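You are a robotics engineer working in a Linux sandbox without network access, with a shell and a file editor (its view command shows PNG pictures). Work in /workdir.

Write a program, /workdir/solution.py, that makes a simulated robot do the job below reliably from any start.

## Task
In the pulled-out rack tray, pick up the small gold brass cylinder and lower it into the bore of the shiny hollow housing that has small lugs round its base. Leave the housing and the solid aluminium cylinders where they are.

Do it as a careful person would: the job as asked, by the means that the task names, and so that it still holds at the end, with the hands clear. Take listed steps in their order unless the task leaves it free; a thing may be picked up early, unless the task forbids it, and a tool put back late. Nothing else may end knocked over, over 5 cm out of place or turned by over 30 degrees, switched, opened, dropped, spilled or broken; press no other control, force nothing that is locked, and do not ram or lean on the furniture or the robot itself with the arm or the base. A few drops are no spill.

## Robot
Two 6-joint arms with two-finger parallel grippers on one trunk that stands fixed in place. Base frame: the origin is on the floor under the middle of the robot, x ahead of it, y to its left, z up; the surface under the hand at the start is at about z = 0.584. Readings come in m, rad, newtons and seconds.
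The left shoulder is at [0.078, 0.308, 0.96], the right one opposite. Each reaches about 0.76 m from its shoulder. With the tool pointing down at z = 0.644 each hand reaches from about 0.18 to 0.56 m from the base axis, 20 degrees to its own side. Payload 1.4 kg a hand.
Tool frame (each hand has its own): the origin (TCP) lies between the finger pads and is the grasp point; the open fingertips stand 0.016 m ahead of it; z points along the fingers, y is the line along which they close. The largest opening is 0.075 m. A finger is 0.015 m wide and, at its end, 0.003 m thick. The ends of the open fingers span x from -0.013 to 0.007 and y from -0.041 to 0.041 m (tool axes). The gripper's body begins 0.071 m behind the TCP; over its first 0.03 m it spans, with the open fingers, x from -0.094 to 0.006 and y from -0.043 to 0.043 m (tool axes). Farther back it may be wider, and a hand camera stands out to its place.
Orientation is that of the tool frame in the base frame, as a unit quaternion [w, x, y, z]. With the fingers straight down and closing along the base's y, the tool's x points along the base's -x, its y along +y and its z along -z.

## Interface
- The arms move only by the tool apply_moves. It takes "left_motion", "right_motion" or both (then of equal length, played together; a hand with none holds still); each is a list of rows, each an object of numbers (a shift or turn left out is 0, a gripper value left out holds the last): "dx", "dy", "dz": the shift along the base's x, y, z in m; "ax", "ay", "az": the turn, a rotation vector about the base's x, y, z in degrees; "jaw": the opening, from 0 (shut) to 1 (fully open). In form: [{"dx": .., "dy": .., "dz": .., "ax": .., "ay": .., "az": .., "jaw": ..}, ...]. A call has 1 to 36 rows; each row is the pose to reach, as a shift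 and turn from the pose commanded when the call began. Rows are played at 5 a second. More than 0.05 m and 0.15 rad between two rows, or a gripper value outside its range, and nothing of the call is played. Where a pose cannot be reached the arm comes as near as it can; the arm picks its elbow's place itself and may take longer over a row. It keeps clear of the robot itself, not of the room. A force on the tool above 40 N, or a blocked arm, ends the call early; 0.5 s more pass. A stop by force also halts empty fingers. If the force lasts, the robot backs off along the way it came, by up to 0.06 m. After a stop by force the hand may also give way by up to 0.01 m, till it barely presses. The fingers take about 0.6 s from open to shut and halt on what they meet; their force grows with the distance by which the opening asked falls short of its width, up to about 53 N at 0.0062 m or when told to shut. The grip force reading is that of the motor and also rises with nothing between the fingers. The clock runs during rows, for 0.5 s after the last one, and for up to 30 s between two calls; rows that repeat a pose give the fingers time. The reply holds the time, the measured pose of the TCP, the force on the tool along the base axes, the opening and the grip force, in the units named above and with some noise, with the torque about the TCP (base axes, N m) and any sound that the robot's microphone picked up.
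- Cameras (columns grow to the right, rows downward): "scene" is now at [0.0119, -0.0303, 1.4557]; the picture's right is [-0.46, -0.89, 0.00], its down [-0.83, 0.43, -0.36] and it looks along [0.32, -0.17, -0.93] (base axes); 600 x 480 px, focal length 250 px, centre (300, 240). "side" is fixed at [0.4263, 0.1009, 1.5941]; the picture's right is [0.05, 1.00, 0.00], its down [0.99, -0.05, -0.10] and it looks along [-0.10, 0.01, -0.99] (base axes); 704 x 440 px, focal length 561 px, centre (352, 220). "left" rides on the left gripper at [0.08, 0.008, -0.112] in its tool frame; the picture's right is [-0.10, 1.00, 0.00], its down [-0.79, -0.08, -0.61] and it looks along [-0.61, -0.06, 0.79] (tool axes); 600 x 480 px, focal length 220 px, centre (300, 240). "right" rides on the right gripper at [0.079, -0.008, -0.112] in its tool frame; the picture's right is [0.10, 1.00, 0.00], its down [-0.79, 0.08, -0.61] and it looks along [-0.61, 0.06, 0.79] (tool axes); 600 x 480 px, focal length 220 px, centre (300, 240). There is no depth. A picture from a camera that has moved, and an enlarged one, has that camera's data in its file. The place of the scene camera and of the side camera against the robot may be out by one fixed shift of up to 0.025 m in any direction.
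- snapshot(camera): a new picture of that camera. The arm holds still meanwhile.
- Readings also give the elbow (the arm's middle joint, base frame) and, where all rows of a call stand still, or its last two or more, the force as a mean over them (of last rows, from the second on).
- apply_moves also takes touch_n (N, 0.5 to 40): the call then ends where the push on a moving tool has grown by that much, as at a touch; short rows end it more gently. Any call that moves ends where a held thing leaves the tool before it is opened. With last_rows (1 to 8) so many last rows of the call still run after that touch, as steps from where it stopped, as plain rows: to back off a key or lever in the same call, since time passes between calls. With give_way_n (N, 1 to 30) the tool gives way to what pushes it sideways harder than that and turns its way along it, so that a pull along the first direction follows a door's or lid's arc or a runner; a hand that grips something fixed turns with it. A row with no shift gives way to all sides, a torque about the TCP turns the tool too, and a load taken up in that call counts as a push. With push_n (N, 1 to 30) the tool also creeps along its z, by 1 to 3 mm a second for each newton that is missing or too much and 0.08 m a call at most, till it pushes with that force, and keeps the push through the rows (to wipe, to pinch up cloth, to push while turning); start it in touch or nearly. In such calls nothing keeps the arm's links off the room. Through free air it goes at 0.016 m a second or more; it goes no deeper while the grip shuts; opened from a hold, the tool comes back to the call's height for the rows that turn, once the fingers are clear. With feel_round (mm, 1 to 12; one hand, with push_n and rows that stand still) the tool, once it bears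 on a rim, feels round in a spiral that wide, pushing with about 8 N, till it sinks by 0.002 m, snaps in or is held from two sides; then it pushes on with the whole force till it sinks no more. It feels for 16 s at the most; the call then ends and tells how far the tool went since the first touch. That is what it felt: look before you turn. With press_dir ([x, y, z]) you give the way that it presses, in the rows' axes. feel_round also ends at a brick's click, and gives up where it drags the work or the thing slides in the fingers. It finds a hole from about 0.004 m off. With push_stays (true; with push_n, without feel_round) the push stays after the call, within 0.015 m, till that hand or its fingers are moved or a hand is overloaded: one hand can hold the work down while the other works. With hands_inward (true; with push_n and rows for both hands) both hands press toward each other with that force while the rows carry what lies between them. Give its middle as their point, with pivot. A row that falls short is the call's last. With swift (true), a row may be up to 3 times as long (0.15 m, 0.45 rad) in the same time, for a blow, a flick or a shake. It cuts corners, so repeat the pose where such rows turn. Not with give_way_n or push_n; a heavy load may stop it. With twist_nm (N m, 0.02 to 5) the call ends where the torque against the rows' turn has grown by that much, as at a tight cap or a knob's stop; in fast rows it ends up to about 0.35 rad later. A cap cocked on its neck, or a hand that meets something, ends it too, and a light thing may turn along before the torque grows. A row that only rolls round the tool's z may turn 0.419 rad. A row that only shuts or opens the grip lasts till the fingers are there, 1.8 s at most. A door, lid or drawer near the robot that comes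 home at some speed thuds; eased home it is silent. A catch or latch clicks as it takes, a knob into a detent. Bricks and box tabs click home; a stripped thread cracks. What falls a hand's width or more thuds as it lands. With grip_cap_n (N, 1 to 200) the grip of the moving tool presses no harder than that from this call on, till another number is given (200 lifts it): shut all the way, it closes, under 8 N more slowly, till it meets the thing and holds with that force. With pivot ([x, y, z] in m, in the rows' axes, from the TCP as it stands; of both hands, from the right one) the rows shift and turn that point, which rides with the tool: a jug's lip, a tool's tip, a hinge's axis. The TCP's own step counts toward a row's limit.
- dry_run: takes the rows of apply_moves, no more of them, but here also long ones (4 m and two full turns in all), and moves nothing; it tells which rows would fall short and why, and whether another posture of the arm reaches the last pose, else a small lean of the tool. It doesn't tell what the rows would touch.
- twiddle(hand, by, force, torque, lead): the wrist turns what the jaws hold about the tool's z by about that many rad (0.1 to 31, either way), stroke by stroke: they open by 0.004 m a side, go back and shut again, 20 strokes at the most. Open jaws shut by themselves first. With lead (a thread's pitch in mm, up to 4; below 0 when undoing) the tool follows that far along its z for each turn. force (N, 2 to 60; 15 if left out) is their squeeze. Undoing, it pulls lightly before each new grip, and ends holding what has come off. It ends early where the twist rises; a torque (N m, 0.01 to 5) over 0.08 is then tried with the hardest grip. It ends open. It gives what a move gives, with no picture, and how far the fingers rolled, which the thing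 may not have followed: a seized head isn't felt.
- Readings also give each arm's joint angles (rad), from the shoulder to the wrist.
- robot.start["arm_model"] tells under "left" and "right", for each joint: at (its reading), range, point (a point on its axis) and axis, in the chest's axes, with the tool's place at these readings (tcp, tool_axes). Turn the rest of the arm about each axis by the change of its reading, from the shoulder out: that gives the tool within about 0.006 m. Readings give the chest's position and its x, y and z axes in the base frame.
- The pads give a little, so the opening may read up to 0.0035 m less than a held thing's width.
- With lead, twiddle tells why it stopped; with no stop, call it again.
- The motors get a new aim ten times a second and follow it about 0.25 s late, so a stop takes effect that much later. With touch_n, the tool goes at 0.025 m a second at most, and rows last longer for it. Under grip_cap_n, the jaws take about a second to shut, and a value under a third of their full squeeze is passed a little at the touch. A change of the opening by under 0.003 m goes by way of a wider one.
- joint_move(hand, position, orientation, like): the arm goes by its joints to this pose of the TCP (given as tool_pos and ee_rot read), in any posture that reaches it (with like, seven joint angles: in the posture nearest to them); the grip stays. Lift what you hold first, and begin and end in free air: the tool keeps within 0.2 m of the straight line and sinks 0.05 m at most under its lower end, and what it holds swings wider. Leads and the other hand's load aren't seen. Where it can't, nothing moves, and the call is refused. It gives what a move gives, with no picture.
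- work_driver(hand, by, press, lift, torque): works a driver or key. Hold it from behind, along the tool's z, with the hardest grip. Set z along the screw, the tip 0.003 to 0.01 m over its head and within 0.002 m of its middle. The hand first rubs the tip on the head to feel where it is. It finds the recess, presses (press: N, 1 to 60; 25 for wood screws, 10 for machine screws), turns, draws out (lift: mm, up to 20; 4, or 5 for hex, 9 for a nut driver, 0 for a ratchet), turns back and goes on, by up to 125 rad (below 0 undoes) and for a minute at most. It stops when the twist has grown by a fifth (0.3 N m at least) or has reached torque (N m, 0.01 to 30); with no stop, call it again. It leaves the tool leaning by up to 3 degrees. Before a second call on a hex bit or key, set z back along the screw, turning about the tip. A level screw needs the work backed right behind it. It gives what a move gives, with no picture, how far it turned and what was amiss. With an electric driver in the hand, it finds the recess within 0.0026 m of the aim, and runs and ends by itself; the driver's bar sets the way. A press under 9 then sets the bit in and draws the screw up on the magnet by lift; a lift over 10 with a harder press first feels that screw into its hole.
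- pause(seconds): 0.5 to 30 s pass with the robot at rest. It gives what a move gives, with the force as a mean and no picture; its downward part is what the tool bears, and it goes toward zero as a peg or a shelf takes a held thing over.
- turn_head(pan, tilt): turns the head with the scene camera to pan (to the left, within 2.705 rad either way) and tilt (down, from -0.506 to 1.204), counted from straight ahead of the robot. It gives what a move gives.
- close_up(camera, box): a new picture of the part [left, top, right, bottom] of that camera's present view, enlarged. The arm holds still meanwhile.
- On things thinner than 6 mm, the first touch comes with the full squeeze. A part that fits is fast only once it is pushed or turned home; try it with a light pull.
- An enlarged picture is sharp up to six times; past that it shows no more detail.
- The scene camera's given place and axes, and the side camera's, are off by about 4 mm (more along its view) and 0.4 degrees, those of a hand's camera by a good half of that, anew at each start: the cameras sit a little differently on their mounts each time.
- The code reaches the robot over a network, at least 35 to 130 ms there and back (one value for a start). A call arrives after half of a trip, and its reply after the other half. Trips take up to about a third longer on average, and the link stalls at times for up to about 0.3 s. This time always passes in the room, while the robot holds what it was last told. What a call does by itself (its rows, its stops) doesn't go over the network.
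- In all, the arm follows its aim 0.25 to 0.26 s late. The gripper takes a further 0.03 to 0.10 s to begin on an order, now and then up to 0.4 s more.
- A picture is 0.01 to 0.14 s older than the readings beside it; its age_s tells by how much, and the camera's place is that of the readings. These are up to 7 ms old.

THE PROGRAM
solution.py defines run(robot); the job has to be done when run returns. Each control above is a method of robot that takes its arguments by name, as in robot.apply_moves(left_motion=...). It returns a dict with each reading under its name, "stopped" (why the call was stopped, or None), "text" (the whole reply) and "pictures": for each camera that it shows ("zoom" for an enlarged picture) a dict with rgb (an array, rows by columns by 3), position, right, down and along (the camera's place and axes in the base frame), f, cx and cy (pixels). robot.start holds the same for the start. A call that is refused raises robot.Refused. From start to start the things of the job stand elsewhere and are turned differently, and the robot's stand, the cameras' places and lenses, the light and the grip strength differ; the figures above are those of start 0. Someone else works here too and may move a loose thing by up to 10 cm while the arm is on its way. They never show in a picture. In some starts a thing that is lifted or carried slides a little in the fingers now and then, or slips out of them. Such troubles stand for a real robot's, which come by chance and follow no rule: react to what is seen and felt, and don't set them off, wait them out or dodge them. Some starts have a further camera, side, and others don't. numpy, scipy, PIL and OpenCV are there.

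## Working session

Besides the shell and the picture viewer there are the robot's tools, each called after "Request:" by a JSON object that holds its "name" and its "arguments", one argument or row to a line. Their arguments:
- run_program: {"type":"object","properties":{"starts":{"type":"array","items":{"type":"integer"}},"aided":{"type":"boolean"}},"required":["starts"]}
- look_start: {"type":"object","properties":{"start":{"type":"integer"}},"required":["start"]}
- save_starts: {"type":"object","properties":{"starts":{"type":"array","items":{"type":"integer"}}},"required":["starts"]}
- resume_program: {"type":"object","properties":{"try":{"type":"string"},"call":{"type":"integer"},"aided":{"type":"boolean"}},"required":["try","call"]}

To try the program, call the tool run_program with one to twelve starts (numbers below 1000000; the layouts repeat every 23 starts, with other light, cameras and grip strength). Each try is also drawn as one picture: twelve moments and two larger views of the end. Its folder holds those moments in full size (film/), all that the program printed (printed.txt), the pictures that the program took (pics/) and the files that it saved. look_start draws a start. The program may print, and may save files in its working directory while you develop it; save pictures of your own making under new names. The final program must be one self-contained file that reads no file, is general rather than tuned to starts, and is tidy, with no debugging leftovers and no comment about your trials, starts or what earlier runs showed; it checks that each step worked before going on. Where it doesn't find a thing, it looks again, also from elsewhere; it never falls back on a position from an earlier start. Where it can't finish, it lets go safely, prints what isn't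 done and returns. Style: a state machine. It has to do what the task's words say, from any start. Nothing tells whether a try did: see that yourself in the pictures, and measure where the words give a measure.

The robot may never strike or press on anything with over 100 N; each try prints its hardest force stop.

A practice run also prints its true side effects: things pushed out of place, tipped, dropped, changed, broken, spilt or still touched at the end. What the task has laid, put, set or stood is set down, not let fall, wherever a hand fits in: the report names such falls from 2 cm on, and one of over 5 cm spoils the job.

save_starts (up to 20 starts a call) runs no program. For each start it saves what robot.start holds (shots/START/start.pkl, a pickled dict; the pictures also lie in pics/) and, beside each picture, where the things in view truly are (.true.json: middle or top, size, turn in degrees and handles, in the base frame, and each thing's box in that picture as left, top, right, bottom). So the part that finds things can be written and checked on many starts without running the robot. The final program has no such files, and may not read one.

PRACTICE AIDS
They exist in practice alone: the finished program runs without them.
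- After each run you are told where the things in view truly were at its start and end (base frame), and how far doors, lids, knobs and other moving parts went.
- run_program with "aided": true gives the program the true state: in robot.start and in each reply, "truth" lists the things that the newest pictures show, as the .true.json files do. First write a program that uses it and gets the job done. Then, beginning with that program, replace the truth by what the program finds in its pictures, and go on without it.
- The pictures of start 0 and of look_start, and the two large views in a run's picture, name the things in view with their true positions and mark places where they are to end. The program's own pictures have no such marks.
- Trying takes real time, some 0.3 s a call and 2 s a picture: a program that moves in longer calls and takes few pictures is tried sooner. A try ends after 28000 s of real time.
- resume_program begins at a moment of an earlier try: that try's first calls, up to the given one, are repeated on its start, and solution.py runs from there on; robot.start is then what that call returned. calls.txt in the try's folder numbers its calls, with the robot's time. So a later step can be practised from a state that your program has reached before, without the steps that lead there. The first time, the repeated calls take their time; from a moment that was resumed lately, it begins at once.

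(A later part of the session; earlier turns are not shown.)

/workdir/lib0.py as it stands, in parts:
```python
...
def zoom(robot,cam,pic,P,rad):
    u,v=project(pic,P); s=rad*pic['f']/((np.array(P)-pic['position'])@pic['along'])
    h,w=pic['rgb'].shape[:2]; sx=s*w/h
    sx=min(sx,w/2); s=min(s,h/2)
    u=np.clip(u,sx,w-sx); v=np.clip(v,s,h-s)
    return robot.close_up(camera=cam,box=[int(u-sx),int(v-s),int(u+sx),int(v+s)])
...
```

Request:
{"name": "run_program", "arguments": {
  "starts": [1012,1013,1014,1015,1016,1017,1018,1019,1020,1021,1022,1026],
  "aided": false
}}

```text
start 1012: the program ran to its end; ended at 63 s after 83 calls; force stops 0; side effects: none; picture: runs/054_start1012/film.png
truly, at the start (base frame, m): 40 x 55 mm brass billet middle [0.553, -0.042, 0.611], turned 65.0 degrees; machined housing middle [0.376, -0.139, 0.612], turned 155.0 degrees; plywood offcut middle [0.409, -0.618, 0.977], turned 180.0 degrees; 89 x 160 mm aluminium billet middle [0.504, -0.59, 0.841], turned -160.0 degrees
truly, at the end (base frame, m): 40 x 55 mm brass billet middle [0.378, -0.14, 0.624], turned 76.0 degrees; machined housing middle [0.376, -0.139, 0.612], turned 155.0 degrees; plywood offcut middle [0.409, -0.618, 0.977], turned 180.0 degrees
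truly, parts that move: upper middle rack drawer slides from 0 (shut) to 527 (open) mm: 527 at the start, 527 to 527 on the way, 527 at the end
Done: the brass cylinder stands in the housing's bore.

start 1013: the program ran to its end; ended at 67 s after 164 calls; force stops 0; side effects: none; picture: runs/054_start1013/film.png
truly, at the start (base frame, m): 40 x 55 mm brass billet middle [0.427, -0.151, 0.611], turned -98.0 degrees; machined housing middle [0.232, -0.109, 0.612], turned 75.0 degrees; plywood offcut middle [0.409, -0.618, 0.977], turned 180.0 degrees; 89 x 160 mm aluminium billet middle [0.504, -0.59, 0.841], turned -160.0 degrees
truly, at the end (base frame, m): 40 x 55 mm brass billet middle [0.233, -0.109, 0.624], turned -54.0 degrees; machined housing middle [0.232, -0.109, 0.612], turned 75.0 degrees; 120 x 57 mm aluminium disc middle [0.643, -0.054, 0.612], turned -175.0 degrees; plywood offcut middle [0.409, -0.618, 0.977], turned 180.0 degrees; 89 x 160 mm aluminium billet middle [0.504, -0.59, 0.841], turned -160.0 degrees
truly, parts that move: upper middle rack drawer slides from 0 (shut) to 527 (open) mm: 527 at the start, 527 to 527 on the way, 527 at the end
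Done: the brass cylinder stands in the housing's bore.

start 1014: the program ran to its end; ended at 54 s after 62 calls; force stops 0; side effects: none; picture: runs/054_start1014/film.png
truly, at the start (base frame, m): 40 x 55 mm brass billet middle [0.435, -0.014, 0.611], turned 61.0 degrees; machined housing middle [0.311, -0.079, 0.612], turned -40.0 degrees; 120 x 57 mm aluminium disc middle [0.585, -0.054, 0.612], turned -175.0 degrees; plywood offcut middle [0.409, -0.618, 0.977], turned 180.0 degrees; 89 x 160 mm aluminium billet middle [0.504, -0.59, 0.841], turned -160.0 degrees
truly, at the end (base frame, m): 40 x 55 mm brass billet middle [0.311, -0.08, 0.624], turned 65.0 degrees; machined housing middle [0.311, -0.079, 0.612], turned -40.0 degrees; 120 x 57 mm aluminium disc middle [0.585, -0.054, 0.612], turned -175.0 degrees; plywood offcut middle [0.409, -0.618, 0.977], turned 180.0 degrees; 114 x 57 mm aluminium disc middle [0.685, -0.323, 0.612], turned -23.0 degrees
truly, parts that move: upper middle rack drawer slides from 0 (shut) to 527 (open) mm: 527 at the start, 527 to 527 on the way, 527 at the end
Done: the brass cylinder stands in the housing's bore.

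start 1015: the program ran to its end; ended at 59 s after 84 calls; force stops 0; side effects: none; picture: runs/054_start1015/film.png
truly, at the start (base frame, m): 40 x 55 mm brass billet middle [0.479, -0.009, 0.611], turned 152.0 degrees; machined housing middle [0.287, -0.122, 0.612], turned 42.0 degrees; 89 x 160 mm aluminium billet middle [0.554, -0.59, 0.841], turned -160.0 degrees; plywood offcut middle [0.459, -0.618, 0.977], turned 180.0 degrees; 114 x 57 mm aluminium disc middle [0.697, -0.323, 0.612], turned -23.0 degrees; 120 x 57 mm aluminium disc middle [0.597, -0.054, 0.612], turned -175.0 degrees
truly, at the end (base frame, m): 40 x 55 mm brass billet middle [0.284, -0.124, 0.623], turned 154.0 degrees; machined housing middle [0.287, -0.122, 0.612], turned 42.0 degrees; 120 x 57 mm aluminium disc middle [0.597, -0.054, 0.612], turned -175.0 degrees; plywood offcut middle [0.459, -0.618, 0.977], turned 180.0 degrees
truly, parts that move: upper middle rack drawer slides from 0 (shut) to 527 (open) mm: 527 at the start, 527 to 527 on the way, 527 at the end
Done: the brass cylinder stands in the housing's bore.

start 1016: the program ran to its end; ended at 54 s after 55 calls; force stops 0; side effects: none; picture: runs/054_start1016/film.png
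truly, at the start (base frame, m): 40 x 55 mm brass billet middle [0.586, -0.281, 0.611], turned 78.0 degrees; machined housing middle [0.339, -0.178, 0.612], turned 150.0 degrees; plywood offcut middle [0.409, -0.618, 0.977], turned 180.0 degrees; 89 x 160 mm aluminium billet middle [0.504, -0.59, 0.841], turned -160.0 degrees
truly, at the end (base frame, m): 40 x 55 mm brass billet middle [0.34, -0.176, 0.624], turned 95.0 degrees; machined housing middle [0.339, -0.178, 0.612], turned 150.0 degrees; 120 x 57 mm aluminium disc middle [0.7, -0.128, 0.612], turned -175.0 degrees; plywood offcut middle [0.409, -0.618, 0.977], turned 180.0 degrees; 89 x 160 mm aluminium billet middle [0.504, -0.59, 0.841], turned -160.0 degrees
truly, parts that move: upper middle rack drawer slides from 0 (shut) to 527 (open) mm: 527 at the start, 527 to 527 on the way, 527 at the end; upper middle drawer runner slides from 0 (shut) to 266 (open) mm: 263.5 at the start, 263.5 to 263.5 on the way, 263.5 at the end
Done: the brass cylinder stands in the housing's bore.

start 1017: the program ran to its end; ended at 68 s after 84 calls; force stops 0; side effects: none; picture: runs/054_start1017/film.png
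truly, at the start (base frame, m): 40 x 55 mm brass billet middle [0.445, -0.122, 0.611], turned -131.0 degrees; machined housing middle [0.293, -0.189, 0.612], turned -167.0 degrees; plywood offcut middle [0.409, -0.618, 0.977], turned -180.0 degrees; 89 x 160 mm aluminium billet middle [0.504, -0.59, 0.841], turned -160.0 degrees
truly, at the end (base frame, m): 40 x 55 mm brass billet middle [0.292, -0.192, 0.623], turned -107.0 degrees; machined housing middle [0.293, -0.189, 0.612], turned -166.0 degrees; plywood offcut middle [0.409, -0.618, 0.977], turned -180.0 degrees; 120 x 57 mm aluminium disc middle [0.7, -0.102, 0.612], turned -175.0 degrees; 89 x 160 mm aluminium billet middle [0.504, -0.59, 0.841], turned -160.0 degrees
truly, parts that move: upper middle rack drawer slides from 0 (shut) to 527 (open) mm: 527 at the start, 527 to 527 on the way, 527 at the end; upper middle drawer runner slides from 0 (shut) to 266 (open) mm: 263.5 at the start, 263.5 to 263.5 on the way, 263.5 at the end
Done: the brass cylinder stands in the housing's bore.

start 1018: the program ran to its end; ended at 106 s after 135 calls; force stops 0; side effects: none; picture: runs/054_start1018/film.png
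truly, at the start (base frame, m): 40 x 55 mm brass billet middle [0.553, -0.051, 0.611], turned 87.0 degrees; machined housing middle [0.435, -0.083, 0.612], turned -44.0 degrees; plywood offcut middle [0.409, -0.618, 0.977], turned 180.0 degrees; 89 x 160 mm aluminium billet middle [0.504, -0.59, 0.841], turned -160.0 degrees
truly, at the end (base frame, m): 40 x 55 mm brass billet middle [0.435, -0.083, 0.624], turned 90.0 degrees; machined housing middle [0.435, -0.083, 0.612], turned -44.0 degrees; 120 x 57 mm aluminium disc middle [0.7, -0.145, 0.612], turned -175.0 degrees; plywood offcut middle [0.409, -0.618, 0.977], turned 180.0 degrees
truly, parts that move: upper middle rack drawer slides from 0 (shut) to 527 (open) mm: 527 at the start, 527 to 527 on the way, 527 at the end
Done: the brass cylinder stands in the housing's bore.

start 1019: the program ran to its end; ended at 59 s after 73 calls; force stops 0; side effects: none; picture: runs/054_start1019/film.png
truly, at the start (base frame, m): 40 x 55 mm brass billet middle [0.575, -0.122, 0.611], turned 90.0 degrees; machined housing middle [0.421, -0.078, 0.612], turned -163.0 degrees; plywood offcut middle [0.459, -0.618, 0.977], turned 180.0 degrees; 89 x 160 mm aluminium billet middle [0.554, -0.59, 0.841], turned -160.0 degrees
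truly, at the end (base frame, m): 40 x 55 mm brass billet middle [0.422, -0.078, 0.624], turned 102.0 degrees; machined housing middle [0.421, -0.078, 0.612], turned -163.0 degrees; plywood offcut middle [0.459, -0.618, 0.977], turned 180.0 degrees; 89 x 160 mm aluminium billet middle [0.554, -0.59, 0.841], turned -160.0 degrees
truly, parts that move: upper middle rack drawer slides from 0 (shut) to 527 (open) mm: 527 at the start, 527 to 527 on the way, 527 at the end
Done: the brass cylinder stands in the housing's bore.

start 1020: the program ran to its end; ended at 57 s after 55 calls; force stops 0; side effects: none; picture: runs/054_start1020/film.png
truly, at the start (base frame, m): 40 x 55 mm brass billet middle [0.509, -0.248, 0.611], turned -151.0 degrees; machined housing middle [0.317, -0.096, 0.612], turned 18.0 degrees; 89 x 160 mm aluminium billet middle [0.504, -0.59, 0.841], turned -160.0 degrees; plywood offcut middle [0.409, -0.618, 0.977], turned 180.0 degrees; 120 x 57 mm aluminium disc middle [0.7, -0.187, 0.612], turned -175.0 degrees; upper middle rack drawer middle [0.7, -0.256, 0.576], slid to 0.527 (shut 0.0, open 0.527)
truly, at the end (base frame, m): 40 x 55 mm brass billet middle [0.316, -0.096, 0.624], turned -118.0 degrees; machined housing middle [0.317, -0.096, 0.612], turned 18.0 degrees; 120 x 57 mm aluminium disc middle [0.7, -0.187, 0.612], turned -175.0 degrees; plywood offcut middle [0.409, -0.618, 0.977], turned 180.0 degrees; 89 x 160 mm aluminium billet middle [0.504, -0.59, 0.841], turned -160.0 degrees
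truly, parts that move: upper middle rack drawer slides from 0 (shut) to 527 (open) mm: 527 at the start, 527 to 527 on the way, 527 at the end; upper middle drawer runner slides from 0 (shut) to 266 (open) mm: 263.5 at the start, 263.5 to 263.5 on the way, 263.5 at the end
Done: the brass cylinder stands in the housing's bore.

start 1021: the program ran to its end; ended at 67 s after 77 calls; force stops 0; side effects: none; picture: runs/054_start1021/film.png
truly, at the start (base frame, m): 40 x 55 mm brass billet middle [0.537, -0.092, 0.611], turned -63.0 degrees; machined housing middle [0.417, -0.107, 0.612], turned 9.0 degrees; 89 x 160 mm aluminium billet middle [0.504, -0.59, 0.841], turned -160.0 degrees; plywood offcut middle [0.409, -0.618, 0.977], turned 180.0 degrees; upper middle rack drawer middle [0.7, -0.256, 0.576], slid to 0.527 (shut 0.0, open 0.527)
truly, at the end (base frame, m): 40 x 55 mm brass billet middle [0.415, -0.108, 0.624], turned -57.0 degrees; machined housing middle [0.417, -0.107, 0.612], turned 9.0 degrees; plywood offcut middle [0.409, -0.618, 0.977], turned 180.0 degrees; 89 x 160 mm aluminium billet middle [0.504, -0.59, 0.841], turned -160.0 degrees
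truly, parts that move: upper middle rack drawer slides from 0 (shut) to 527 (open) mm: 527 at the start, 527 to 527 on the way, 527 at the end
Done: the brass cylinder stands in the housing's bore.

start 1022: the program ran to its end; ended at 62 s after 75 calls; force stops 0; side effects: none; picture: runs/054_start1022/film.png
truly, at the start (base frame, m): 40 x 55 mm brass billet middle [0.478, -0.181, 0.611], turned -58.0 degrees; machined housing middle [0.292, -0.079, 0.612], turned 75.0 degrees; plywood offcut middle [0.459, -0.618, 0.977], turned 180.0 degrees; 89 x 160 mm aluminium billet middle [0.554, -0.59, 0.841], turned -160.0 degrees
truly, at the end (base frame, m): 40 x 55 mm brass billet middle [0.289, -0.079, 0.624], turned -41.0 degrees; machined housing middle [0.29, -0.08, 0.612], turned 75.0 degrees; 120 x 57 mm aluminium disc middle [0.67, -0.054, 0.612], turned -175.0 degrees; plywood offcut middle [0.459, -0.618, 0.977], turned 180.0 degrees
truly, parts that move: upper middle rack drawer slides from 0 (shut) to 527 (open) mm: 527 at the start, 527 to 527 on the way, 527 at the end
Done: the brass cylinder stands in the housing's bore.

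start 1026: the program ran to its end; ended at 61 s after 82 calls; force stops 0; side effects: none; picture: runs/054_start1026/film.png
truly, at the start (base frame, m): 40 x 55 mm brass billet middle [0.383, 0.192, 0.611], turned -106.0 degrees; machined housing middle [0.264, 0.074, 0.612], turned 58.0 degrees; 120 x 57 mm aluminium disc middle [0.46, 0.383, 0.612], turned -130.0 degrees; plywood offcut middle [0.726, -0.148, 0.977], turned -135.0 degrees; 89 x 160 mm aluminium billet middle [0.774, -0.061, 0.841], turned -115.0 degrees
truly, at the end (base frame, m): 40 x 55 mm brass billet middle [0.262, 0.078, 0.623], turned -142.0 degrees; machined housing middle [0.264, 0.074, 0.612], turned 58.0 degrees; 120 x 57 mm aluminium disc middle [0.46, 0.383, 0.612], turned -130.0 degrees
truly, parts that move: upper middle rack drawer slides from 0 (shut) to 527 (open) mm: 527 at the start, 527 to 527 on the way, 527 at the end
Done: the brass cylinder stands in the housing's bore.
```

```bash
cd /workdir && ls runs/054_start1018 runs/054_start1018/film; head -c 600 runs/054_start1018/calls.txt; grep -c . runs/054_start1018/calls.txt; grep -il "left the tool" runs/05[34]_*/*.* 2>/dev/null; cat runs/054_start1018/pics/005*.json | head -40; python3 - <<'E'
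import glob,cv2,numpy as np
ims=[]
for d in sorted(glob.glob('/workdir/runs/05[34]_*')):
    p=sorted(glob.glob(d+'/pics/*zoom.png'))[-1]
    im=cv2.resize(cv2.imread(p),(250,200)); cv2.putText(im,d.split('start')[1],(4,18),0,0.6,(255,255,255),2); ims.append(im)
cv2.imwrite('/workdir/v/m.png',np.vstack([np.hstack(ims[i:i+6]) for i in range(0,24,6)]))
E
```

```text
runs/054_start1018:
calls.txt
film
film.png
pics
printed.txt
solution.py

runs/054_start1018/film:
00_0s.png
01_11s.png
02_17s.png
03_30s.png
04_41s.png
05_52s.png
06_57s.png
07_68s.png
08_80s.png
09_93s.png
10_98s.png
11_106s.png
1 3.5 s apply_moves
2 5.1 s turn_head
3 6.5 s apply_moves
4 6.7 s snapshot
5 7.7 s close_up
6 8.7 s close_up
7 11.4 s dry_run
8 13.2 s apply_moves
9 13.4 s snapshot
10 14.4 s close_up
11 15.5 s close_up
12 15.8 s dry_run
13 16.0 s dry_run
14 16.1 s dry_run
15 16.3 s dry_run
16 16.4 s dry_run
17 16.6 s dry_run
18 16.7 s dry_run
19 16.8 s dry_run
20 17.0 s dry_run
21 17.2 s dry_run
22 17.3 s dry_run
23 17.4 s dry_run
24 17.6 s dry_run
25 17.7 s dry_run
26 17.9 s dry_run
27 18.0 s dry_run
28 18.1 s dry_run
29 18.3 s dry_run
30 18.4 s dry_run
31 18.6 s dry_run
32 18.7 s dry_run
33 18.9 s dry_run
3135
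{"position": [0.2639, -0.2006, 1.0455], "right": [-0.0986, 0.9951, 0.0085], "down": [0.7872, 0.0728, 0.6124], "along": [0.6088, 0.0671, -0.7905], "f": 220.3, "cx": 300.0, "cy": 240.0, "age_s": 0.035}
```

View /workdir/v/m.png

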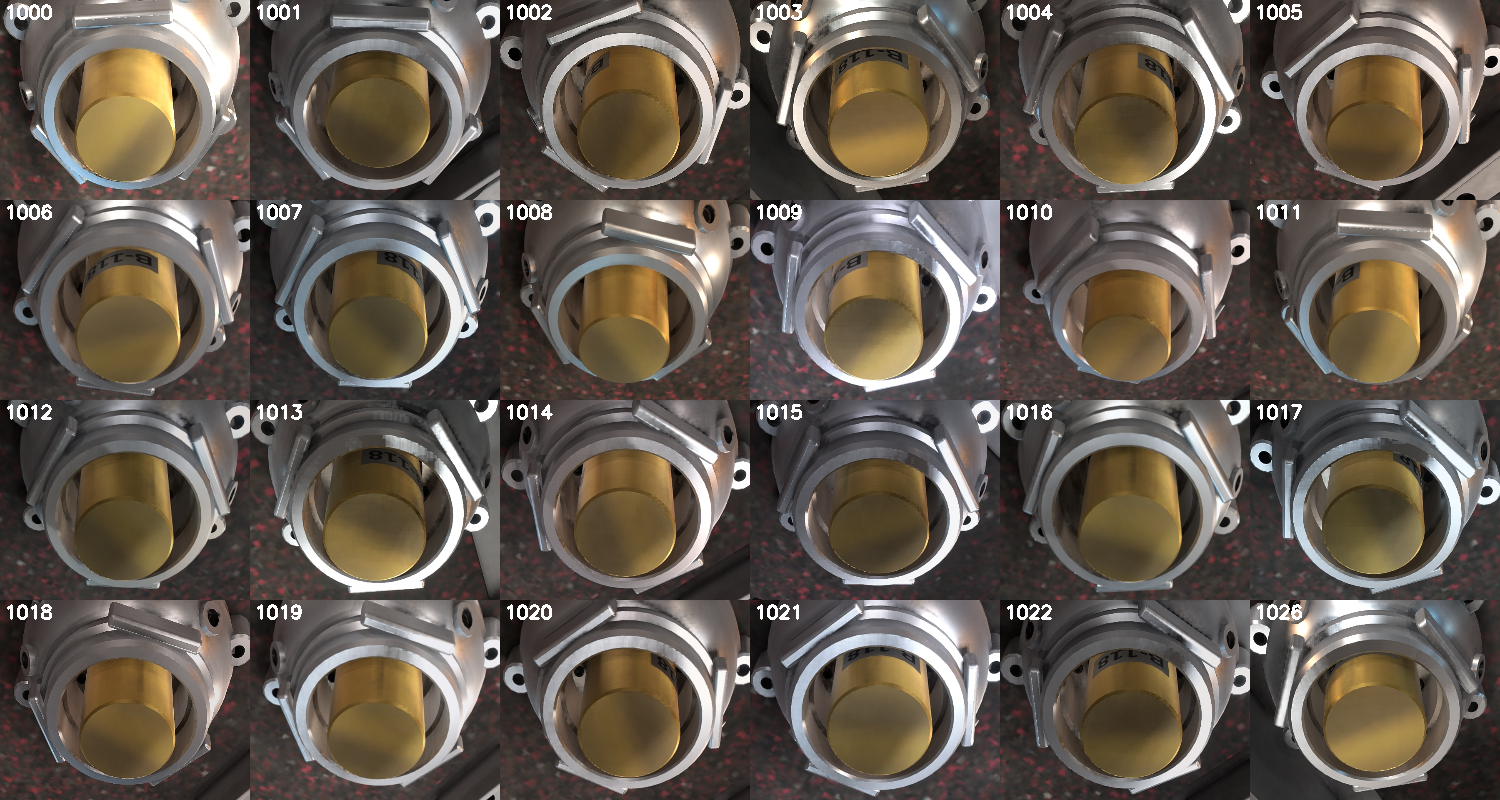

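```bash
cd /workdir && cmp solution.py main.py && wc -l solution.py && ls runs | tail -30 && ls runs/053_start1000 && cat runs/053_start1000/calls.txt | head -70 && cat runs/053_start1000/printed.txt
```

```text
1199 solution.py
052_start620
052_start641
052_start658
052_start69
052_start83
052_start9
053_start1000
053_start1001
053_start1002
053_start1003
053_start1004
053_start1005
053_start1006
053_start1007
053_start1008
053_start1009
053_start1010
053_start1011
054_start1012
054_start1013
054_start1014
054_start1015
054_start1016
054_start1017
054_start1018
054_start1019
054_start1020
054_start1021
054_start1022
054_start1026
calls.txt
film
film.png
pics
printed.txt
solution.py
1 4.2 s apply_moves
2 5.3 s turn_head
3 6.8 s apply_moves
4 6.8 s snapshot
5 8.1 s close_up
6 9.1 s close_up
7 9.5 s dry_run
8 9.6 s dry_run
9 9.6 s dry_run
10 11.2 s apply_moves
11 11.3 s dry_run
12 14.9 s apply_moves
13 15.0 s snapshot
14 15.1 s close_up
15 17.1 s apply_moves
16 17.2 s snapshot
17 17.3 s close_up
18 19.4 s apply_moves
19 19.4 s snapshot
20 19.5 s close_up
21 21.4 s apply_moves
22 23.4 s apply_moves
23 25.3 s apply_moves
24 27.1 s apply_moves
25 27.1 s dry_run
26 29.7 s apply_moves
27 29.8 s snapshot
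28 31.0 s close_up
29 32.4 s close_up
30 32.8 s dry_run
31 32.9 s dry_run
32 33.0 s dry_run
33 34.6 s apply_moves
34 34.6 s dry_run
35 37.4 s apply_moves
36 38.4 s apply_moves
37 38.5 s snapshot
38 38.6 s close_up
39 40.4 s apply_moves
40 40.5 s snapshot
41 40.6 s close_up
42 42.4 s apply_moves
43 42.4 s dry_run
44 42.5 s dry_run
45 43.9 s apply_moves
46 44.0 s dry_run
47 45.4 s apply_moves
48 45.4 s snapshot
49 45.8 s close_up
50 46.5 s close_up
51 47.3 s close_up
52 49.1 s apply_moves
53 50.1 s apply_moves
54 50.2 s snapshot
55 50.5 s close_up
56 51.1 s close_up
57 53.1 s apply_moves
58 53.9 s apply_moves
59 54.0 s snapshot
60 54.4 s close_up
61 55.0 s close_up
62 56.8 s apply_moves
63 58.8 s apply_moves
64 60.6 s apply_moves
65 60.6 s snapshot
66 60.7 s close_up
67 61.0 s dry_run
68 61.1 s dry_run
69 63.1 s apply_moves
70 63.1 s snapshot
Done: the brass cylinder stands in the housing's bore.
```

```bash
cd /workdir && cat solution.py | head -c 29000
```

```text
"""Picks up the brass billet and lowers it into the bore of the lugged housing.

The tray is found first: it tells where the rack stands and which arm is the nearer. The arm's readings are off by
some degrees and it sags under the billet, so every fine move is worked out from close pictures of the working hand's
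camera: a model of the billet or of the housing is fitted to the edges, which gives its place and its axis against the
hand. The axis of a standing thing also tells which way is up. A billet that has slipped out and fallen over is first
stood up again on bare mat.
"""
import math
from collections import Counter
from dataclasses import dataclass
from itertools import chain, product

import cv2
import numpy as np
from scipy.optimize import least_squares
from scipy.spatial.transform import Rotation

UP = np.array([0.0, 0.0, 1.0])

# The work (m).
MAT_Z, MAT_HALF = 0.584, np.array([0.51, 0.25])
BILLET_R, BILLET_H, BILLET_CHAMFER = 0.020, 0.055, 0.001
HOUSING_R, HOUSING_H, SEAT_DEPTH = 0.059, 0.056, 0.044
RIM_OUTER, RIM_INNER = 0.0340, 0.0296
# The housing's round edges as (radius, height over the rim), from the rim down.
BORE_PROFILE = [(RIM_INNER, 0), (0.0287, -0.0012), (0.0288, -0.0162), (0.0267, -0.0172),
                (0.0267, -SEAT_DEPTH), (0.0193, -SEAT_DEPTH), (0.0195, -HOUSING_H)]
OUTER_PROFILE = [(RIM_OUTER, 0), (0.0353, -0.0022), (0.0352, -0.0098), (0.0377, -0.0105),
                 (0.0375, -0.0150), (0.0503, -0.0420)]
RIM_Z = MAT_Z + HOUSING_H

# The hand (m, degrees), in the tool frame.
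TIP = np.array([-0.002, 0.0, 0.016])
CAMERA = np.array([0.08, 0.0, -0.112])
WRIST = np.array([0.0, 0.0, -0.24])
HAND_CORNERS = [(x, y, z) for x, z in ((-0.094, -0.071), (0.097, -0.099), (0.111, -0.117))
                for y in (-0.04, -0.02, 0, 0.02, 0.04)]
FULL_OPENING = 0.075
LEAN_RANGE = (-33, 52)

# The left arm (m), in the base frame; the right one is its mirror image.
SHOULDER = np.array([0.06, 0.30, 0.0])
EASY_REACH = np.array([0.38, 0.22, MAT_Z])
PARKING = np.array([0.30, 0.32, 0.97])
CLEAR_OF_CHEST_X = 0.33

# The way the job is done (m, N, degrees); heights are those of the fingertips.
GRIP_DEPTH = 0.014
SIDE_OPENING, RELEASE_OPENING = 0.064, 0.0435
CARRY_Z = RIM_Z + 0.025 + BILLET_H - GRIP_DEPTH
SEATED_Z = RIM_Z - SEAT_DEPTH + BILLET_H - GRIP_DEPTH
HIGH_LOOK_Z, LOW_LOOK_Z = 0.90, 0.80
SEARCH_HALF, HEAD_TILT = 0.36, 68
WRIST_TO_RACK, TRAVEL_TO_RACK = 0.125, 0.185
TOUCH_FORCE, BLOCKED_FORCE = 8, 16
UPRIGHT_TILT, SELF_RIGHTING_TILT, ASKEW_TILT = 45, 28, 15
REACH_MARGINS, AMPLE_ROOM = (0.015, 0.007, 0.0), 0.008
# Leans for the hand; with the awkward ones the billet hides much of the housing or is held askew.
GOOD_LEANS, AWKWARD_LEANS = (12, 20, 27, 34, 4, -6), (-14, -24, 41)
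# Places to look from, as a shift from the easiest spot along the tray and toward the rack, and a lean.
LOOKOUTS = [(0.02, -0.05, 0), (-0.02, -0.02, -20), (0.09, -0.10, 12), (0.04, 0.10, 5), (0.0, -0.17, 0)]


# ---------------------------------------------------------------- geometry

def unit(v):
    return v / np.linalg.norm(v, axis=-1, keepdims=True)


def across(v, axis=UP):
    """The part of v that is square to the axis."""
    return v - (v @ axis) * axis


def angle_between(a, b):
    return math.degrees(math.acos(np.clip(a @ b, -1.0, 1.0)))


def turn_about(axis, degrees):
    return Rotation.from_rotvec(np.asarray(axis, float) * math.radians(degrees)).as_matrix()


def turn_onto(a, b):
    """The shortest rotation that takes direction a to direction b."""
    normal = np.cross(a, b)
    return turn_about(normal / max(np.linalg.norm(normal), 1e-12), angle_between(a, b))


def frame_of(axis):
    """A right-handed frame whose z is this axis."""
    x = unit(np.cross(axis, np.eye(3)[np.argmin(np.abs(axis))]))
    return np.column_stack([x, np.cross(axis, x), axis])


def circle(radius, z, count):
    a = np.linspace(0, 2 * math.pi, count, endpoint=False)
    return np.column_stack([radius * np.cos(a), radius * np.sin(a), np.full(count, z)])


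def grid(middle, half, step, frame=np.eye(3)):
    """A square of points round the middle, on the plane of the frame's x and y."""
    ticks = np.arange(-round(half / step), round(half / step) + 1) * step
    return middle + ticks[:, None, None] * frame[:, 0] + ticks[None, :, None] * frame[:, 1]


def bearing(v):
    return math.degrees(math.atan2(v[1], v[0]))


def attitude(heading, lean):
    """The tool pointing down, its fingertips swung out by lean toward the heading (degrees)."""
    return turn_about(UP, heading) @ turn_about([0, 1, 0], -lean) @ np.diag([-1.0, 1.0, -1.0])


def lean_of(rotation):
    return math.degrees(math.atan2(-rotation[2, 0], -rotation[2, 2]))


def at_z(point, z):
    return np.array([point[0], point[1], z])


def apart(a, b, axis=UP):
    """The distance between two points, square to the axis."""
    return np.linalg.norm(across(a - b, axis))


@dataclass
class Sighting:
    """The billet's middle or the middle of the housing's rim, with its axis."""
    point: np.ndarray
    axis: np.ndarray
    support: float = 0.0

    def along(self, distance):
        return self.point + distance * self.axis

    @property
    def tilt(self):
        return angle_between(self.axis, UP)

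    @property
    def upright(self):
        return self.tilt < UPRIGHT_TILT


# ---------------------------------------------------------------- pictures

class View:
    """A picture with its camera."""

    def __init__(self, camera, picture):
        self.camera = camera
        self.eye = np.asarray(picture["position"], float)
        self.axes = np.array([picture[k] for k in ("right", "down", "along")], float)
        self.f = picture["f"]
        self.centre = np.array([picture["cx"], picture["cy"]]) - 0.5
        self.rgb = cv2.GaussianBlur(np.asarray(picture["rgb"], np.float32), (0, 0), 0.8)
        self.size = np.array(self.rgb.shape[1::-1])
        red, green, blue = cv2.split(self.rgb)
        self.yellow = np.minimum(red, green) - blue
        self.gold = self.yellow / (green + 12)
        self.gold -= max(float(np.percentile(self.gold, 35)), 0.0)
        self.light = np.log(self.rgb.mean(axis=2) + 20)

    def depth(self, points):
        return (points - self.eye) @ self.axes[2]

    def scale(self, point):
        """Pixels to the metre at that point."""
        return self.f / max(self.depth(point), 0.02)

    def project(self, points):
        local = (points - self.eye) @ self.axes.T
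        return self.centre + self.f * local[..., :2] / np.maximum(local[..., 2:], 1e-3)

    def at_height(self, pixel, z):
        ray = np.append((pixel - self.centre) / self.f, 1.0) @ self.axes
        return self.eye + ray * (z - self.eye[2]) / min(ray[2], -1e-3)

    def shows(self, pixels):
        return np.all((pixels >= 2) & (pixels <= self.size - 3), axis=-1)


def sample(image, pixels):
    pixels = pixels.astype(np.float32)
    return cv2.remap(image, pixels[..., 0], pixels[..., 1], cv2.INTER_LINEAR, borderMode=cv2.BORDER_REPLICATE)


def edge_profiles(image, pixels, normals, steps, band):
    """The image at these steps along each normal, averaged over a band to either side."""
    sideways = normals[:, None, ::-1] * [band, -band]
    lines = pixels[:, None] + steps[None, :, None] * normals[:, None]
    return np.mean([sample(image, lines + k * sideways) for k in (-1, -0.5, 0, 0.5, 1)], axis=0)


def strongest_edge(image, pixels, normals, reach, band):
    """Along each normal, the offset and the size of the image's steepest fall."""
    steps = np.arange(-math.ceil(reach) - 2, math.ceil(reach) + 2.01, 0.5)
    profile = edge_profiles(image, pixels, normals, steps, band)
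    fall, steps = profile[:, :-6] - profile[:, 6:], steps[3:-3]
    best = np.argmax((fall * np.exp(-0.5 * (steps / reach) ** 2))[:, 1:-1], axis=1) + 1
    before, peak, after = (fall[np.arange(len(pixels)), best + k] for k in (-1, 0, 1))
    shift = np.clip(0.5 * (before - after) / np.minimum(before - 2 * peak + after, -1e-6), -1, 1)
    return steps[best] + 0.5 * shift, peak


def fit_edges(view, guess, outline, stages, axis_sigma):
    """Shifts and tilts a round body till its outline lies on the picture's edges.

    Each stage names an image, the contrast of a clear edge in it and how far to search (m).
    The result's support is the share of the outline that ends on an edge.
    """
    body = guess
    for image, contrast, reach in stages:
        scale, frame = view.scale(body.point), frame_of(body.axis)
        points, normals = outline(body)
        if len(points) < 30:
            return Sighting(body.point, body.axis)
        pixels = view.project(points)
        offset, strength = strongest_edge(image, pixels, normals, max(reach * scale, 1.5), 0.0008 * scale)
        weight = view.shows(pixels) * np.clip(strength / contrast - 0.3, 0, 1)
        targets = pixels + offset[:, None] * normals
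        noise = max(0.25 * reach * scale, 0.6)

        def turn(x):
            return Rotation.from_rotvec(frame[:, :2] @ x[3:]).as_matrix()

        def misses(x):
            moved = body.point + x[:3] + (points - body.point) @ turn(x).T
            return np.sum((view.project(moved) - targets) * normals, axis=1)

        def residuals(x):
            miss = misses(x) / noise
            tilt = (turn(x) @ body.axis - guess.axis) / math.radians(axis_sigma)
            return np.concatenate([0.4 * weight * np.sign(miss) * np.sqrt(np.log1p(miss ** 2)), tilt, x[:3] / 0.03])

        x = least_squares(residuals, np.zeros(5), x_scale=[1e-3] * 3 + [0.02] * 2, max_nfev=15).x
        on_edge = (weight > 0.2) & (np.abs(misses(x)) < max(0.0005 * scale, 1.0))
        body = Sighting(body.point + x[:3], turn(x) @ body.axis, float(on_edge.mean()))
    return body


# ---------------------------------------------------------------- the billet in a picture

BILLET_EDGES = np.vstack([circle(BILLET_R - inset, end * (BILLET_H / 2 - BILLET_CHAMFER + inset), 72)
                          for end in (-1, 1) for inset in (0, BILLET_CHAMFER)])


def billet_points(billet):
    return billet.point + BILLET_EDGES @ frame_of(billet.axis).T


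def seated_in(housing):
    return Sighting(housing.along(BILLET_H / 2 - SEAT_DEPTH), housing.axis)


def in_bore(point, housing):
    """Whether the point is in the housing's bore or over it."""
    return housing is not None and apart(point, housing.point, housing.axis) < RIM_OUTER


def billet_outline(view, billet, housing=None, count=140):
    """Points on the billet's silhouette that the housing leaves in view, with their outward normals."""
    points = billet_points(billet)
    pixels = view.project(points)
    hull = cv2.convexHull(pixels.astype(np.float32), returnPoints=False).ravel()
    hull = np.append(hull, hull[0])
    sides = np.diff(pixels[hull], axis=0)
    way = np.append(0, np.cumsum(np.linalg.norm(sides, axis=1)))
    stops = (np.arange(count) + 0.5) / count * way[-1]
    points = np.column_stack([np.interp(stops, way, points[hull, k]) for k in range(3)])
    normals = unit(sides[np.searchsorted(way, stops) - 1][:, ::-1] * [1, -1])
    normals *= np.sign(np.sum(normals * (view.project(points) - pixels.mean(axis=0)), axis=1))[:, None]
    seen = np.ones(count, bool) if housing is None else ~hidden_by(view, housing, points)
    return points[seen], normals[seen]


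def gold_patches(view):
    """The pixels of each gold patch, largest first."""
    mask = cv2.morphologyEx((view.gold > 0.19).astype(np.uint8), cv2.MORPH_OPEN, np.ones((3, 3), np.uint8))
    mask = cv2.morphologyEx(mask, cv2.MORPH_CLOSE, np.ones((5, 5), np.uint8))
    _, labels, stats, _ = cv2.connectedComponentsWithStats(mask)
    areas = stats[1:, cv2.CC_STAT_AREA]
    patches = (labels == k + 1 for k in np.argsort(-areas)[:12] if areas[k] >= 25)
    return [np.argwhere(patch)[:, ::-1] for patch in patches if np.percentile(view.gold[patch], 90) > 0.28]


def fit_patch(view, patch, guess, axis_sigma):
    """A rough pose of the billet, from how far its patch extends in each direction."""
    ways = circle(1, 0, 36)[:, :2].T
    extent = (patch @ ways).max(axis=0)
    frame, noise = frame_of(guess.axis), max(0.001 * view.scale(guess.point), 1.0)

    def pose(x):
        return guess.point + x[:3], Rotation.from_rotvec(frame[:, :2] @ x[3:]).as_matrix() @ frame

    def residuals(x):
        middle, turned = pose(x)
        miss = (view.project(middle + BILLET_EDGES[::3] @ turned.T) @ ways).max(axis=0) - extent
        return np.concatenate([miss / noise, x[3:] / math.radians(axis_sigma), x[:3] / 0.04])

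    x = least_squares(residuals, np.zeros(5), x_scale=[1e-3] * 3 + [0.02] * 2, loss="soft_l1", max_nfev=30).x
    middle, turned = pose(x)
    return Sighting(middle, turned[:, 2])


def fit_billet(view, guess, axis_sigma, housing=None):
    """Fits the outline; at the housing, a poor fit is repeated without the faint gold that the bore mirrors."""
    fits = []
    for gold in (view.gold, np.maximum(view.gold, 0.15)):
        stages = [(gold, 0.1, 0.005), (gold, 0.1, 0.003), (view.gold, 0.1, 0.0015)]
        stages += [(view.yellow, 8, reach) for reach in (0.001, 0.0006, 0.0006)]
        fits.append(fit_edges(view, guess, lambda body: billet_outline(view, body, housing), stages, axis_sigma))
        if housing is None or fits[0].support > 0.85:
            break
    return max(fits, key=lambda fit: fit.support)


def loose_billet(view, near, housing=None):
    """The best fit of a standing, a lying or a seated billet to the gold at that place."""
    middle, reach = view.project(near), 0.045 * view.scale(near)
    patches = [p for p in gold_patches(view) if np.linalg.norm(p.mean(axis=0) - middle) < reach]
    if not patches:
        return None
    patch = np.vstack([p for p in patches if len(p) > 0.1 * len(patches[0])])
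    fits = [fit_billet(view, seated_in(housing), 6, housing)] if in_bore(near, housing) else []
    for axis in [UP, *circle(1, 0, 8)[:4]]:
        if not any(fit.support > 0.85 for fit in fits):
            rough = fit_patch(view, patch, Sighting(near, axis), 6 if axis is UP else 25)
            fits.append(fit_billet(view, rough, 8, housing))
    best = max(fits, key=lambda fit: fit.support)
    return Sighting(best.point, best.axis * math.copysign(1, best.axis[2]), best.support)


# ---------------------------------------------------------------- the housing in a picture

def ring_candidates(view, middle, axis, half, step):
    """Places on a plane where a bright ring of the rim's size lies, best first."""
    points = grid(middle, half + 0.04, step, turn_onto(UP, axis))
    pixels = view.project(points)
    blur = np.clip(0.4 * step * view.scale(middle), 0.1, 3.0)
    flat = cv2.GaussianBlur(sample(cv2.GaussianBlur(view.light, (0, 0), blur), pixels), (0, 0), 0.8)
    slope = np.array(np.gradient(flat))
    slope *= (view.shows(pixels) & (view.depth(points) > 0.03)) / np.maximum(np.hypot(*slope), 0.03)

    ticks = np.arange(-round(0.04 / step), round(0.04 / step) + 1) * step
    out = np.array(np.meshgrid(ticks, ticks, indexing="ij"))
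    radius = np.hypot(*out) + 1e-9

    def rising_outward(edge):
        band = np.exp(-0.5 * ((radius - edge) / (0.6 * step)) ** 2)
        kernels = out / radius * band / band.sum()
        return sum(cv2.filter2D(slope[k], -1, kernels[k], borderType=cv2.BORDER_CONSTANT) for k in (0, 1))

    score = np.max([np.sqrt(np.maximum(rising_outward(RIM_INNER * size), 0)
                            * np.maximum(-rising_outward(RIM_OUTER * size), 0))
                    for size in (0.94, 0.97, 1.0, 1.03, 1.06)], axis=0)
    peaks = np.argwhere((score == cv2.dilate(score, np.ones((25, 25)))) & (score > 0.3))
    return sorted((Sighting(points[i, j], axis, float(score[i, j])) for i, j in peaks), key=lambda s: -s.support)


def passes_at(view, points, housing, z):
    """How far from the housing's axis the sight line to each point crosses the level z."""
    height, eye_height = (points - housing.point) @ housing.axis, (view.eye - housing.point) @ housing.axis
    crossing = points + (view.eye - points) * ((z - height) / (eye_height - height))[:, None]
    return np.linalg.norm(crossing - housing.along(z), axis=1)


def hidden_by(view, housing, points):
    """Which of the points the housing hides, be they in its bore or behind it."""
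    height = (points - housing.point) @ housing.axis
    inside = np.linalg.norm(points - housing.point - np.outer(height, housing.axis), axis=1) < RIM_OUTER
    at_rim = passes_at(view, points, housing, 0)
    return (height < 0) & np.where(inside, at_rim > RIM_INNER - 0.002, at_rim < RIM_OUTER + 0.004)


def housing_outline(view, housing):
    """Points on the housing's visible round edges, with their normals in the picture."""
    frame = frame_of(housing.axis)
    all_points, all_normals = [], []
    for profile, side in ((BORE_PROFILE, -1), (OUTER_PROFILE, 1)):
        for k, (radius, z) in enumerate(profile):
            points = housing.point + circle(radius, z, 90) @ frame.T
            pixels = view.project(points)
            seen = view.shows(pixels)
            for upper_radius, upper_z in profile[:k]:
                seen &= side * (passes_at(view, points, housing, upper_z) - upper_radius) > 0.0003
            normals = unit((np.roll(pixels, -1, axis=0) - np.roll(pixels, 1, axis=0))[:, ::-1] * [1, -1])
            all_points.append(points[seen])
            all_normals.append(normals[seen])
    return np.vstack(all_points), np.vstack(all_normals)


def fit_housing(view, guess, axis_sigma):
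    """Searches round the guess for the pose that lays the most of the housing's edges on edges.

    The metal mirrors the room, so an edge may go either way in brightness or only in colour.
    """
    covered = np.zeros(view.light.shape, np.uint8)
    for patch in gold_patches(view)[:1]:
        cv2.fillConvexPoly(covered, cv2.convexHull(patch.astype(np.int32)), 1)
    colour = np.log(view.rgb + 20)
    draws = np.random.default_rng(0).standard_normal((8000, 5))
    housing, support = guess, 0.0
    for spread in (1.0, 0.3):
        points, normals = housing_outline(view, housing)
        free = sample(covered, view.project(points)[None])[0] == 0 if len(points) else []
        if np.sum(free) < 120:
            return Sighting(guess.point, guess.axis)
        points, normals = points[free], normals[free]
        pixels, scale = view.project(points), view.scale(housing.point)

        reach = math.ceil(0.008 * scale)
        profile = edge_profiles(colour, pixels, normals, np.arange(-reach - 1, reach + 1.01, 0.5), 0.001 * scale)
        edges = np.linalg.norm(profile[:, 4:] - profile[:, :-4], axis=2)
        edges = edges / (edges + 0.08) - 0.25
        edges[:, [0, -1]] = 0

        # Five ways to move: across and along the sight line, and two tilts.
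        shifts = (frame_of(unit(housing.point - view.eye)) * [0.0012, 0.0012, 0.025 * view.depth(housing.point)]).T
        tilts = frame_of(housing.axis).T[:2] * math.radians(axis_sigma)
        motions = [np.broadcast_to(shift, points.shape) for shift in shifts]
        motions += [np.cross(tilt, points - housing.point) for tilt in tilts]
        slides = np.array([np.sum((view.project(points + 0.1 * m) - pixels) * normals, axis=1) * 10 for m in motions])

        def edge_share(x):
            columns = np.clip(np.rint(2 * (x @ slides + reach)).astype(int), 0, edges.shape[1] - 1)
            return edges[np.arange(len(points)), columns].mean(axis=1)

        def merit(x):
            tilt = (housing.axis + np.cross(x[:, 3:] @ tilts, housing.axis) - guess.axis) / math.radians(axis_sigma)
            return edge_share(x) - 0.003 * np.sum(tilt ** 2, axis=1)

        tried = spread * draws
        for step in (0.2, 0.1, 0.05, 0.025):
            best = tried[np.argsort(-merit(tried))[:20]]
            tried = np.vstack([best, np.repeat(best, 60, axis=0) + step * np.roll(draws, len(tried), axis=1)[:1200]])
        x = tried[np.argmax(merit(tried))]
        support = float(edge_share(x[None])[0]) + 0.25
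        housing = Sighting(housing.point + x[:3] @ shifts, Rotation.from_rotvec(x[3:] @ tilts).apply(housing.axis))
    return Sighting(housing.point, housing.axis, support)


# ---------------------------------------------------------------- the tray in a picture

@dataclass
class Tray:
    """The middle of the tray's mat, and two directions: away along the tray, and toward the rack."""
    middle: np.ndarray
    axes: np.ndarray

    @property
    def near_half(self):
        return self.middle - MAT_HALF[0] / 2 * self.axes[0]

    def holds(self, point):
        return np.all(np.abs(self.axes @ (point - self.middle)) < MAT_HALF + 0.06)

    def to_rack(self, point):
        return MAT_HALF[1] - self.axes[1] @ (point - self.middle)

    def nearest(self, point, inset):
        """The nearest place that lies that far in from the mat's edges, and well clear of the rack."""
        local = np.clip(self.axes @ (point - self.middle), inset - MAT_HALF, MAT_HALF - [inset, TRAVEL_TO_RACK])
        return self.middle + local @ self.axes


def mat_votes(view, points):
    """Above zero where the picture shows the mat's dark red, below zero where it shows something else."""
    red, green, _ = cv2.split(np.log(cv2.GaussianBlur(view.rgb, (0, 0), 1.5) + 20))
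    hue = red - green - np.percentile(red - green, 35)
    votes = ((hue > 0.055) & (hue < 0.25) & (green < math.log(110))).astype(np.float32) - 0.4
    if view.camera != "scene":
        behind_fingers = votes[round(0.42 * len(votes)):]
        behind_fingers[behind_fingers < 0] = 0
    pixels = view.project(points)
    return sample(votes, pixels) * (view.shows(pixels) & (view.depth(points) > 0.05))


def find_tray(views):
    """Lays a rectangle of the mat's size over what these views show of it; None if it fits badly."""
    step = 0.01
    cells, offsets = grid(np.array([0.5, 0, MAT_Z]), 1.0, step), grid(np.zeros(3), 0.62, step)
    votes = np.mean([mat_votes(view, cells) for view in views], axis=0) * step ** 2
    tray, best = None, 0.07
    for heading in range(-90, 90, 3):
        axes = turn_about(UP, heading).T[:2]
        outside = np.max(np.abs(offsets @ axes.T) - MAT_HALF, axis=2)
        kernel = np.interp(outside, [-0.01, 0.01, 0.04, 0.05], [1, -2, -2, 0])
        score = cv2.filter2D(votes, -1, kernel, borderType=cv2.BORDER_CONSTANT)
        if score.max() > best:
            middle = cells[np.unravel_index(np.argmax(score), score.shape)]
            # The rack stands at the long side that is farther from the robot.
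            tray, best = Tray(middle, np.copysign(1, axes @ middle)[:, None] * axes), score.max()
    return tray


class Floor:
    """Where the tray's mat was seen to lie bare; its red flecks tell it from all else."""

    CELL = 0.002

    def __init__(self, tray):
        self.cells = grid(tray.near_half, SEARCH_HALF, self.CELL)
        self.bare = np.zeros(self.cells.shape[:2], bool)
        self.rooms = np.zeros(self.bare.shape, np.float32)

    def distance_to(self, mask):
        return cv2.distanceTransform((~mask).astype(np.uint8), cv2.DIST_L2, 5) * self.CELL

    def add(self, view):
        red, green, blue = cv2.split(np.log(view.rgb + 20))
        hue = red - np.maximum(green, blue) - np.maximum(green - blue, 0)
        flecks = np.minimum(np.abs(hue - cv2.GaussianBlur(hue, (0, 0), 2.5)), 0.035)
        pixels = view.project(self.cells)
        flecked = sample(cv2.GaussianBlur(flecks, (0, 0), 2.5), pixels) > 0.012
        self.bare |= view.shows(pixels) & (flecked | (sample(view.gold, pixels) > 0.19))
        self.rooms = self.distance_to(self.distance_to(self.bare) > 0.012) - 0.016

    def room(self, points):
        """How far it is from under each point to the end of the bare mat."""
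        return sample(self.rooms, (points - self.cells[0, 0])[None, :, 1::-1] / self.CELL)[0]


# ---------------------------------------------------------------- looking

class Eyes:
    """Takes pictures and finds the two things in them."""

    def __init__(self, robot):
        self.robot = robot

    def look(self, camera):
        return View(camera, self.robot.snapshot(camera=camera)["pictures"][camera])

    def close_up(self, view, points):
        """An enlarged picture round these points."""
        pixels = np.clip(view.project(points), 0, view.size)
        low, high = pixels.min(axis=0), pixels.max(axis=0)
        half = view.size / 2 * np.clip(np.max(1.3 * (high - low) / view.size), 1 / 6, 0.95)
        middle = np.clip((low + high) / 2, half, view.size - half)
        box = [int(v) for v in np.concatenate([middle - half, middle + half])]
        return View(view.camera, self.robot.close_up(camera=view.camera, box=box)["pictures"]["zoom"])

    def find_billet(self, view, tray, housing=None):
        """The billet anywhere on the tray, or None; the housing, if given, may hide some of it."""
        for patch in gold_patches(view):
            near = view.at_height(patch.mean(axis=0), MAT_Z + BILLET_H / 2)
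            size = math.sqrt(len(patch)) / view.scale(near)
            if not (tray.holds(near) and 0.02 < size < 0.15):
                continue
            ball = near + 0.04 * np.vstack([np.eye(3), -np.eye(3)])
            billet = loose_billet(self.close_up(view, ball), near, housing)
            if billet and billet.support > 0.6 and -0.04 < billet.point[2] - MAT_Z < 0.13:
                return billet
        return None

    def housing_at(self, view, rings, axis_sigma, least_support):
        """The housing at one of the two best of these rings, or None."""
        for ring in rings[:2]:
            near = self.close_up(view, ring.point + circle(RIM_OUTER + 0.004, 0, 12))
            sharper = ring_candidates(near, ring.point, ring.axis, 0.008, 0.001)
            housing = fit_housing(near, sharper[0] if sharper else ring, axis_sigma)
            if housing.support > least_support and abs(housing.point[2] - ring.point[2]) < 0.05:
                return housing
        return None

    def find_housing(self, view, tray):
        """The housing anywhere on the near part of the tray, or None."""
        rings = ring_candidates(view, at_z(tray.near_half, RIM_Z), UP, SEARCH_HALF, 0.0015)
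        return self.housing_at(view, [ring for ring in rings if tray.holds(ring.point)], 6, 0.55)

    def follow_housing(self, view, expected):
        """The housing close to where it is expected, or None."""
        return self.housing_at(view, ring_candidates(view, expected.point, expected.axis, 0.14, 0.0012), 3, 0.45)

    def follow_billet(self, view, expected, housing=None):
        """The billet close to where it is expected, in the fingers or in the bore, or None."""
        near = self.close_up(view, billet_points(expected))
        billet = fit_billet(near, expected, 3, housing)
        for drop in (0.008, 0.016):
            if billet.support < 0.6:
                lower = fit_billet(near, Sighting(expected.along(-drop), expected.axis), 6, housing)
                billet = max(billet, lower, key=lambda fit: fit.support)
        rough = loose_billet(view, expected.point, housing) if billet.support < 0.6 else None
        if rough:
            rough.axis *= math.copysign(1, rough.axis @ expected.axis)
            shifted = fit_billet(self.close_up(view, billet_points(rough)), rough, 6, housing)
            billet = max(billet, shifted, key=lambda fit: fit.support)
        return billet if billet.support > 0.5 else None


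# ---------------------------------------------------------------- the arms

class Hand:
    """One arm. A pose is the place of the fingertips' middle with the tool's rotation."""

    def __init__(self, robot, side):
        self.robot, self.side = robot, side
        self.outward = 1 if side == "left" else -1
        self.squeezing = False
        self.read(robot.start)

    def read(self, reply):
        w, x, y, z = reply[f"{self.side}_ee_rot"]
        self.rotation = Rotation.from_quat([x, y, z, w]).as_matrix()
        self.position = np.asarray(reply[f"{self.side}_tool_pos"], float)
        self.tip = self.position + self.rotation @ TIP
        self.opening = reply[f"{self.side}_grip_width"]
        self.stopped = reply["stopped"]
        self.pressing = reply[f"{self.side}_force"][2] > BLOCKED_FORCE

    def holds_billet(self):
        return self.squeezing and any(-0.005 < self.opening - width < 0.003 for width in (2 * BILLET_R, BILLET_H))

    def own(self, point):
        """This arm's counterpart of a place given for the left one."""
        return point * [1, self.outward, 1]

    def reach_to(self, point):
        """The level way from the shoulder to the point."""
        return across(point - self.own(SHOULDER))

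    def facing(self, point):
        return bearing(self.reach_to(point))

    def against_sag(self, tip, rotation):
        """The pose to command so that the hand is at this one once it bears the billet."""
        out = self.reach_to(tip)
        reach = np.linalg.norm(out)
        raised = turn_abou
```

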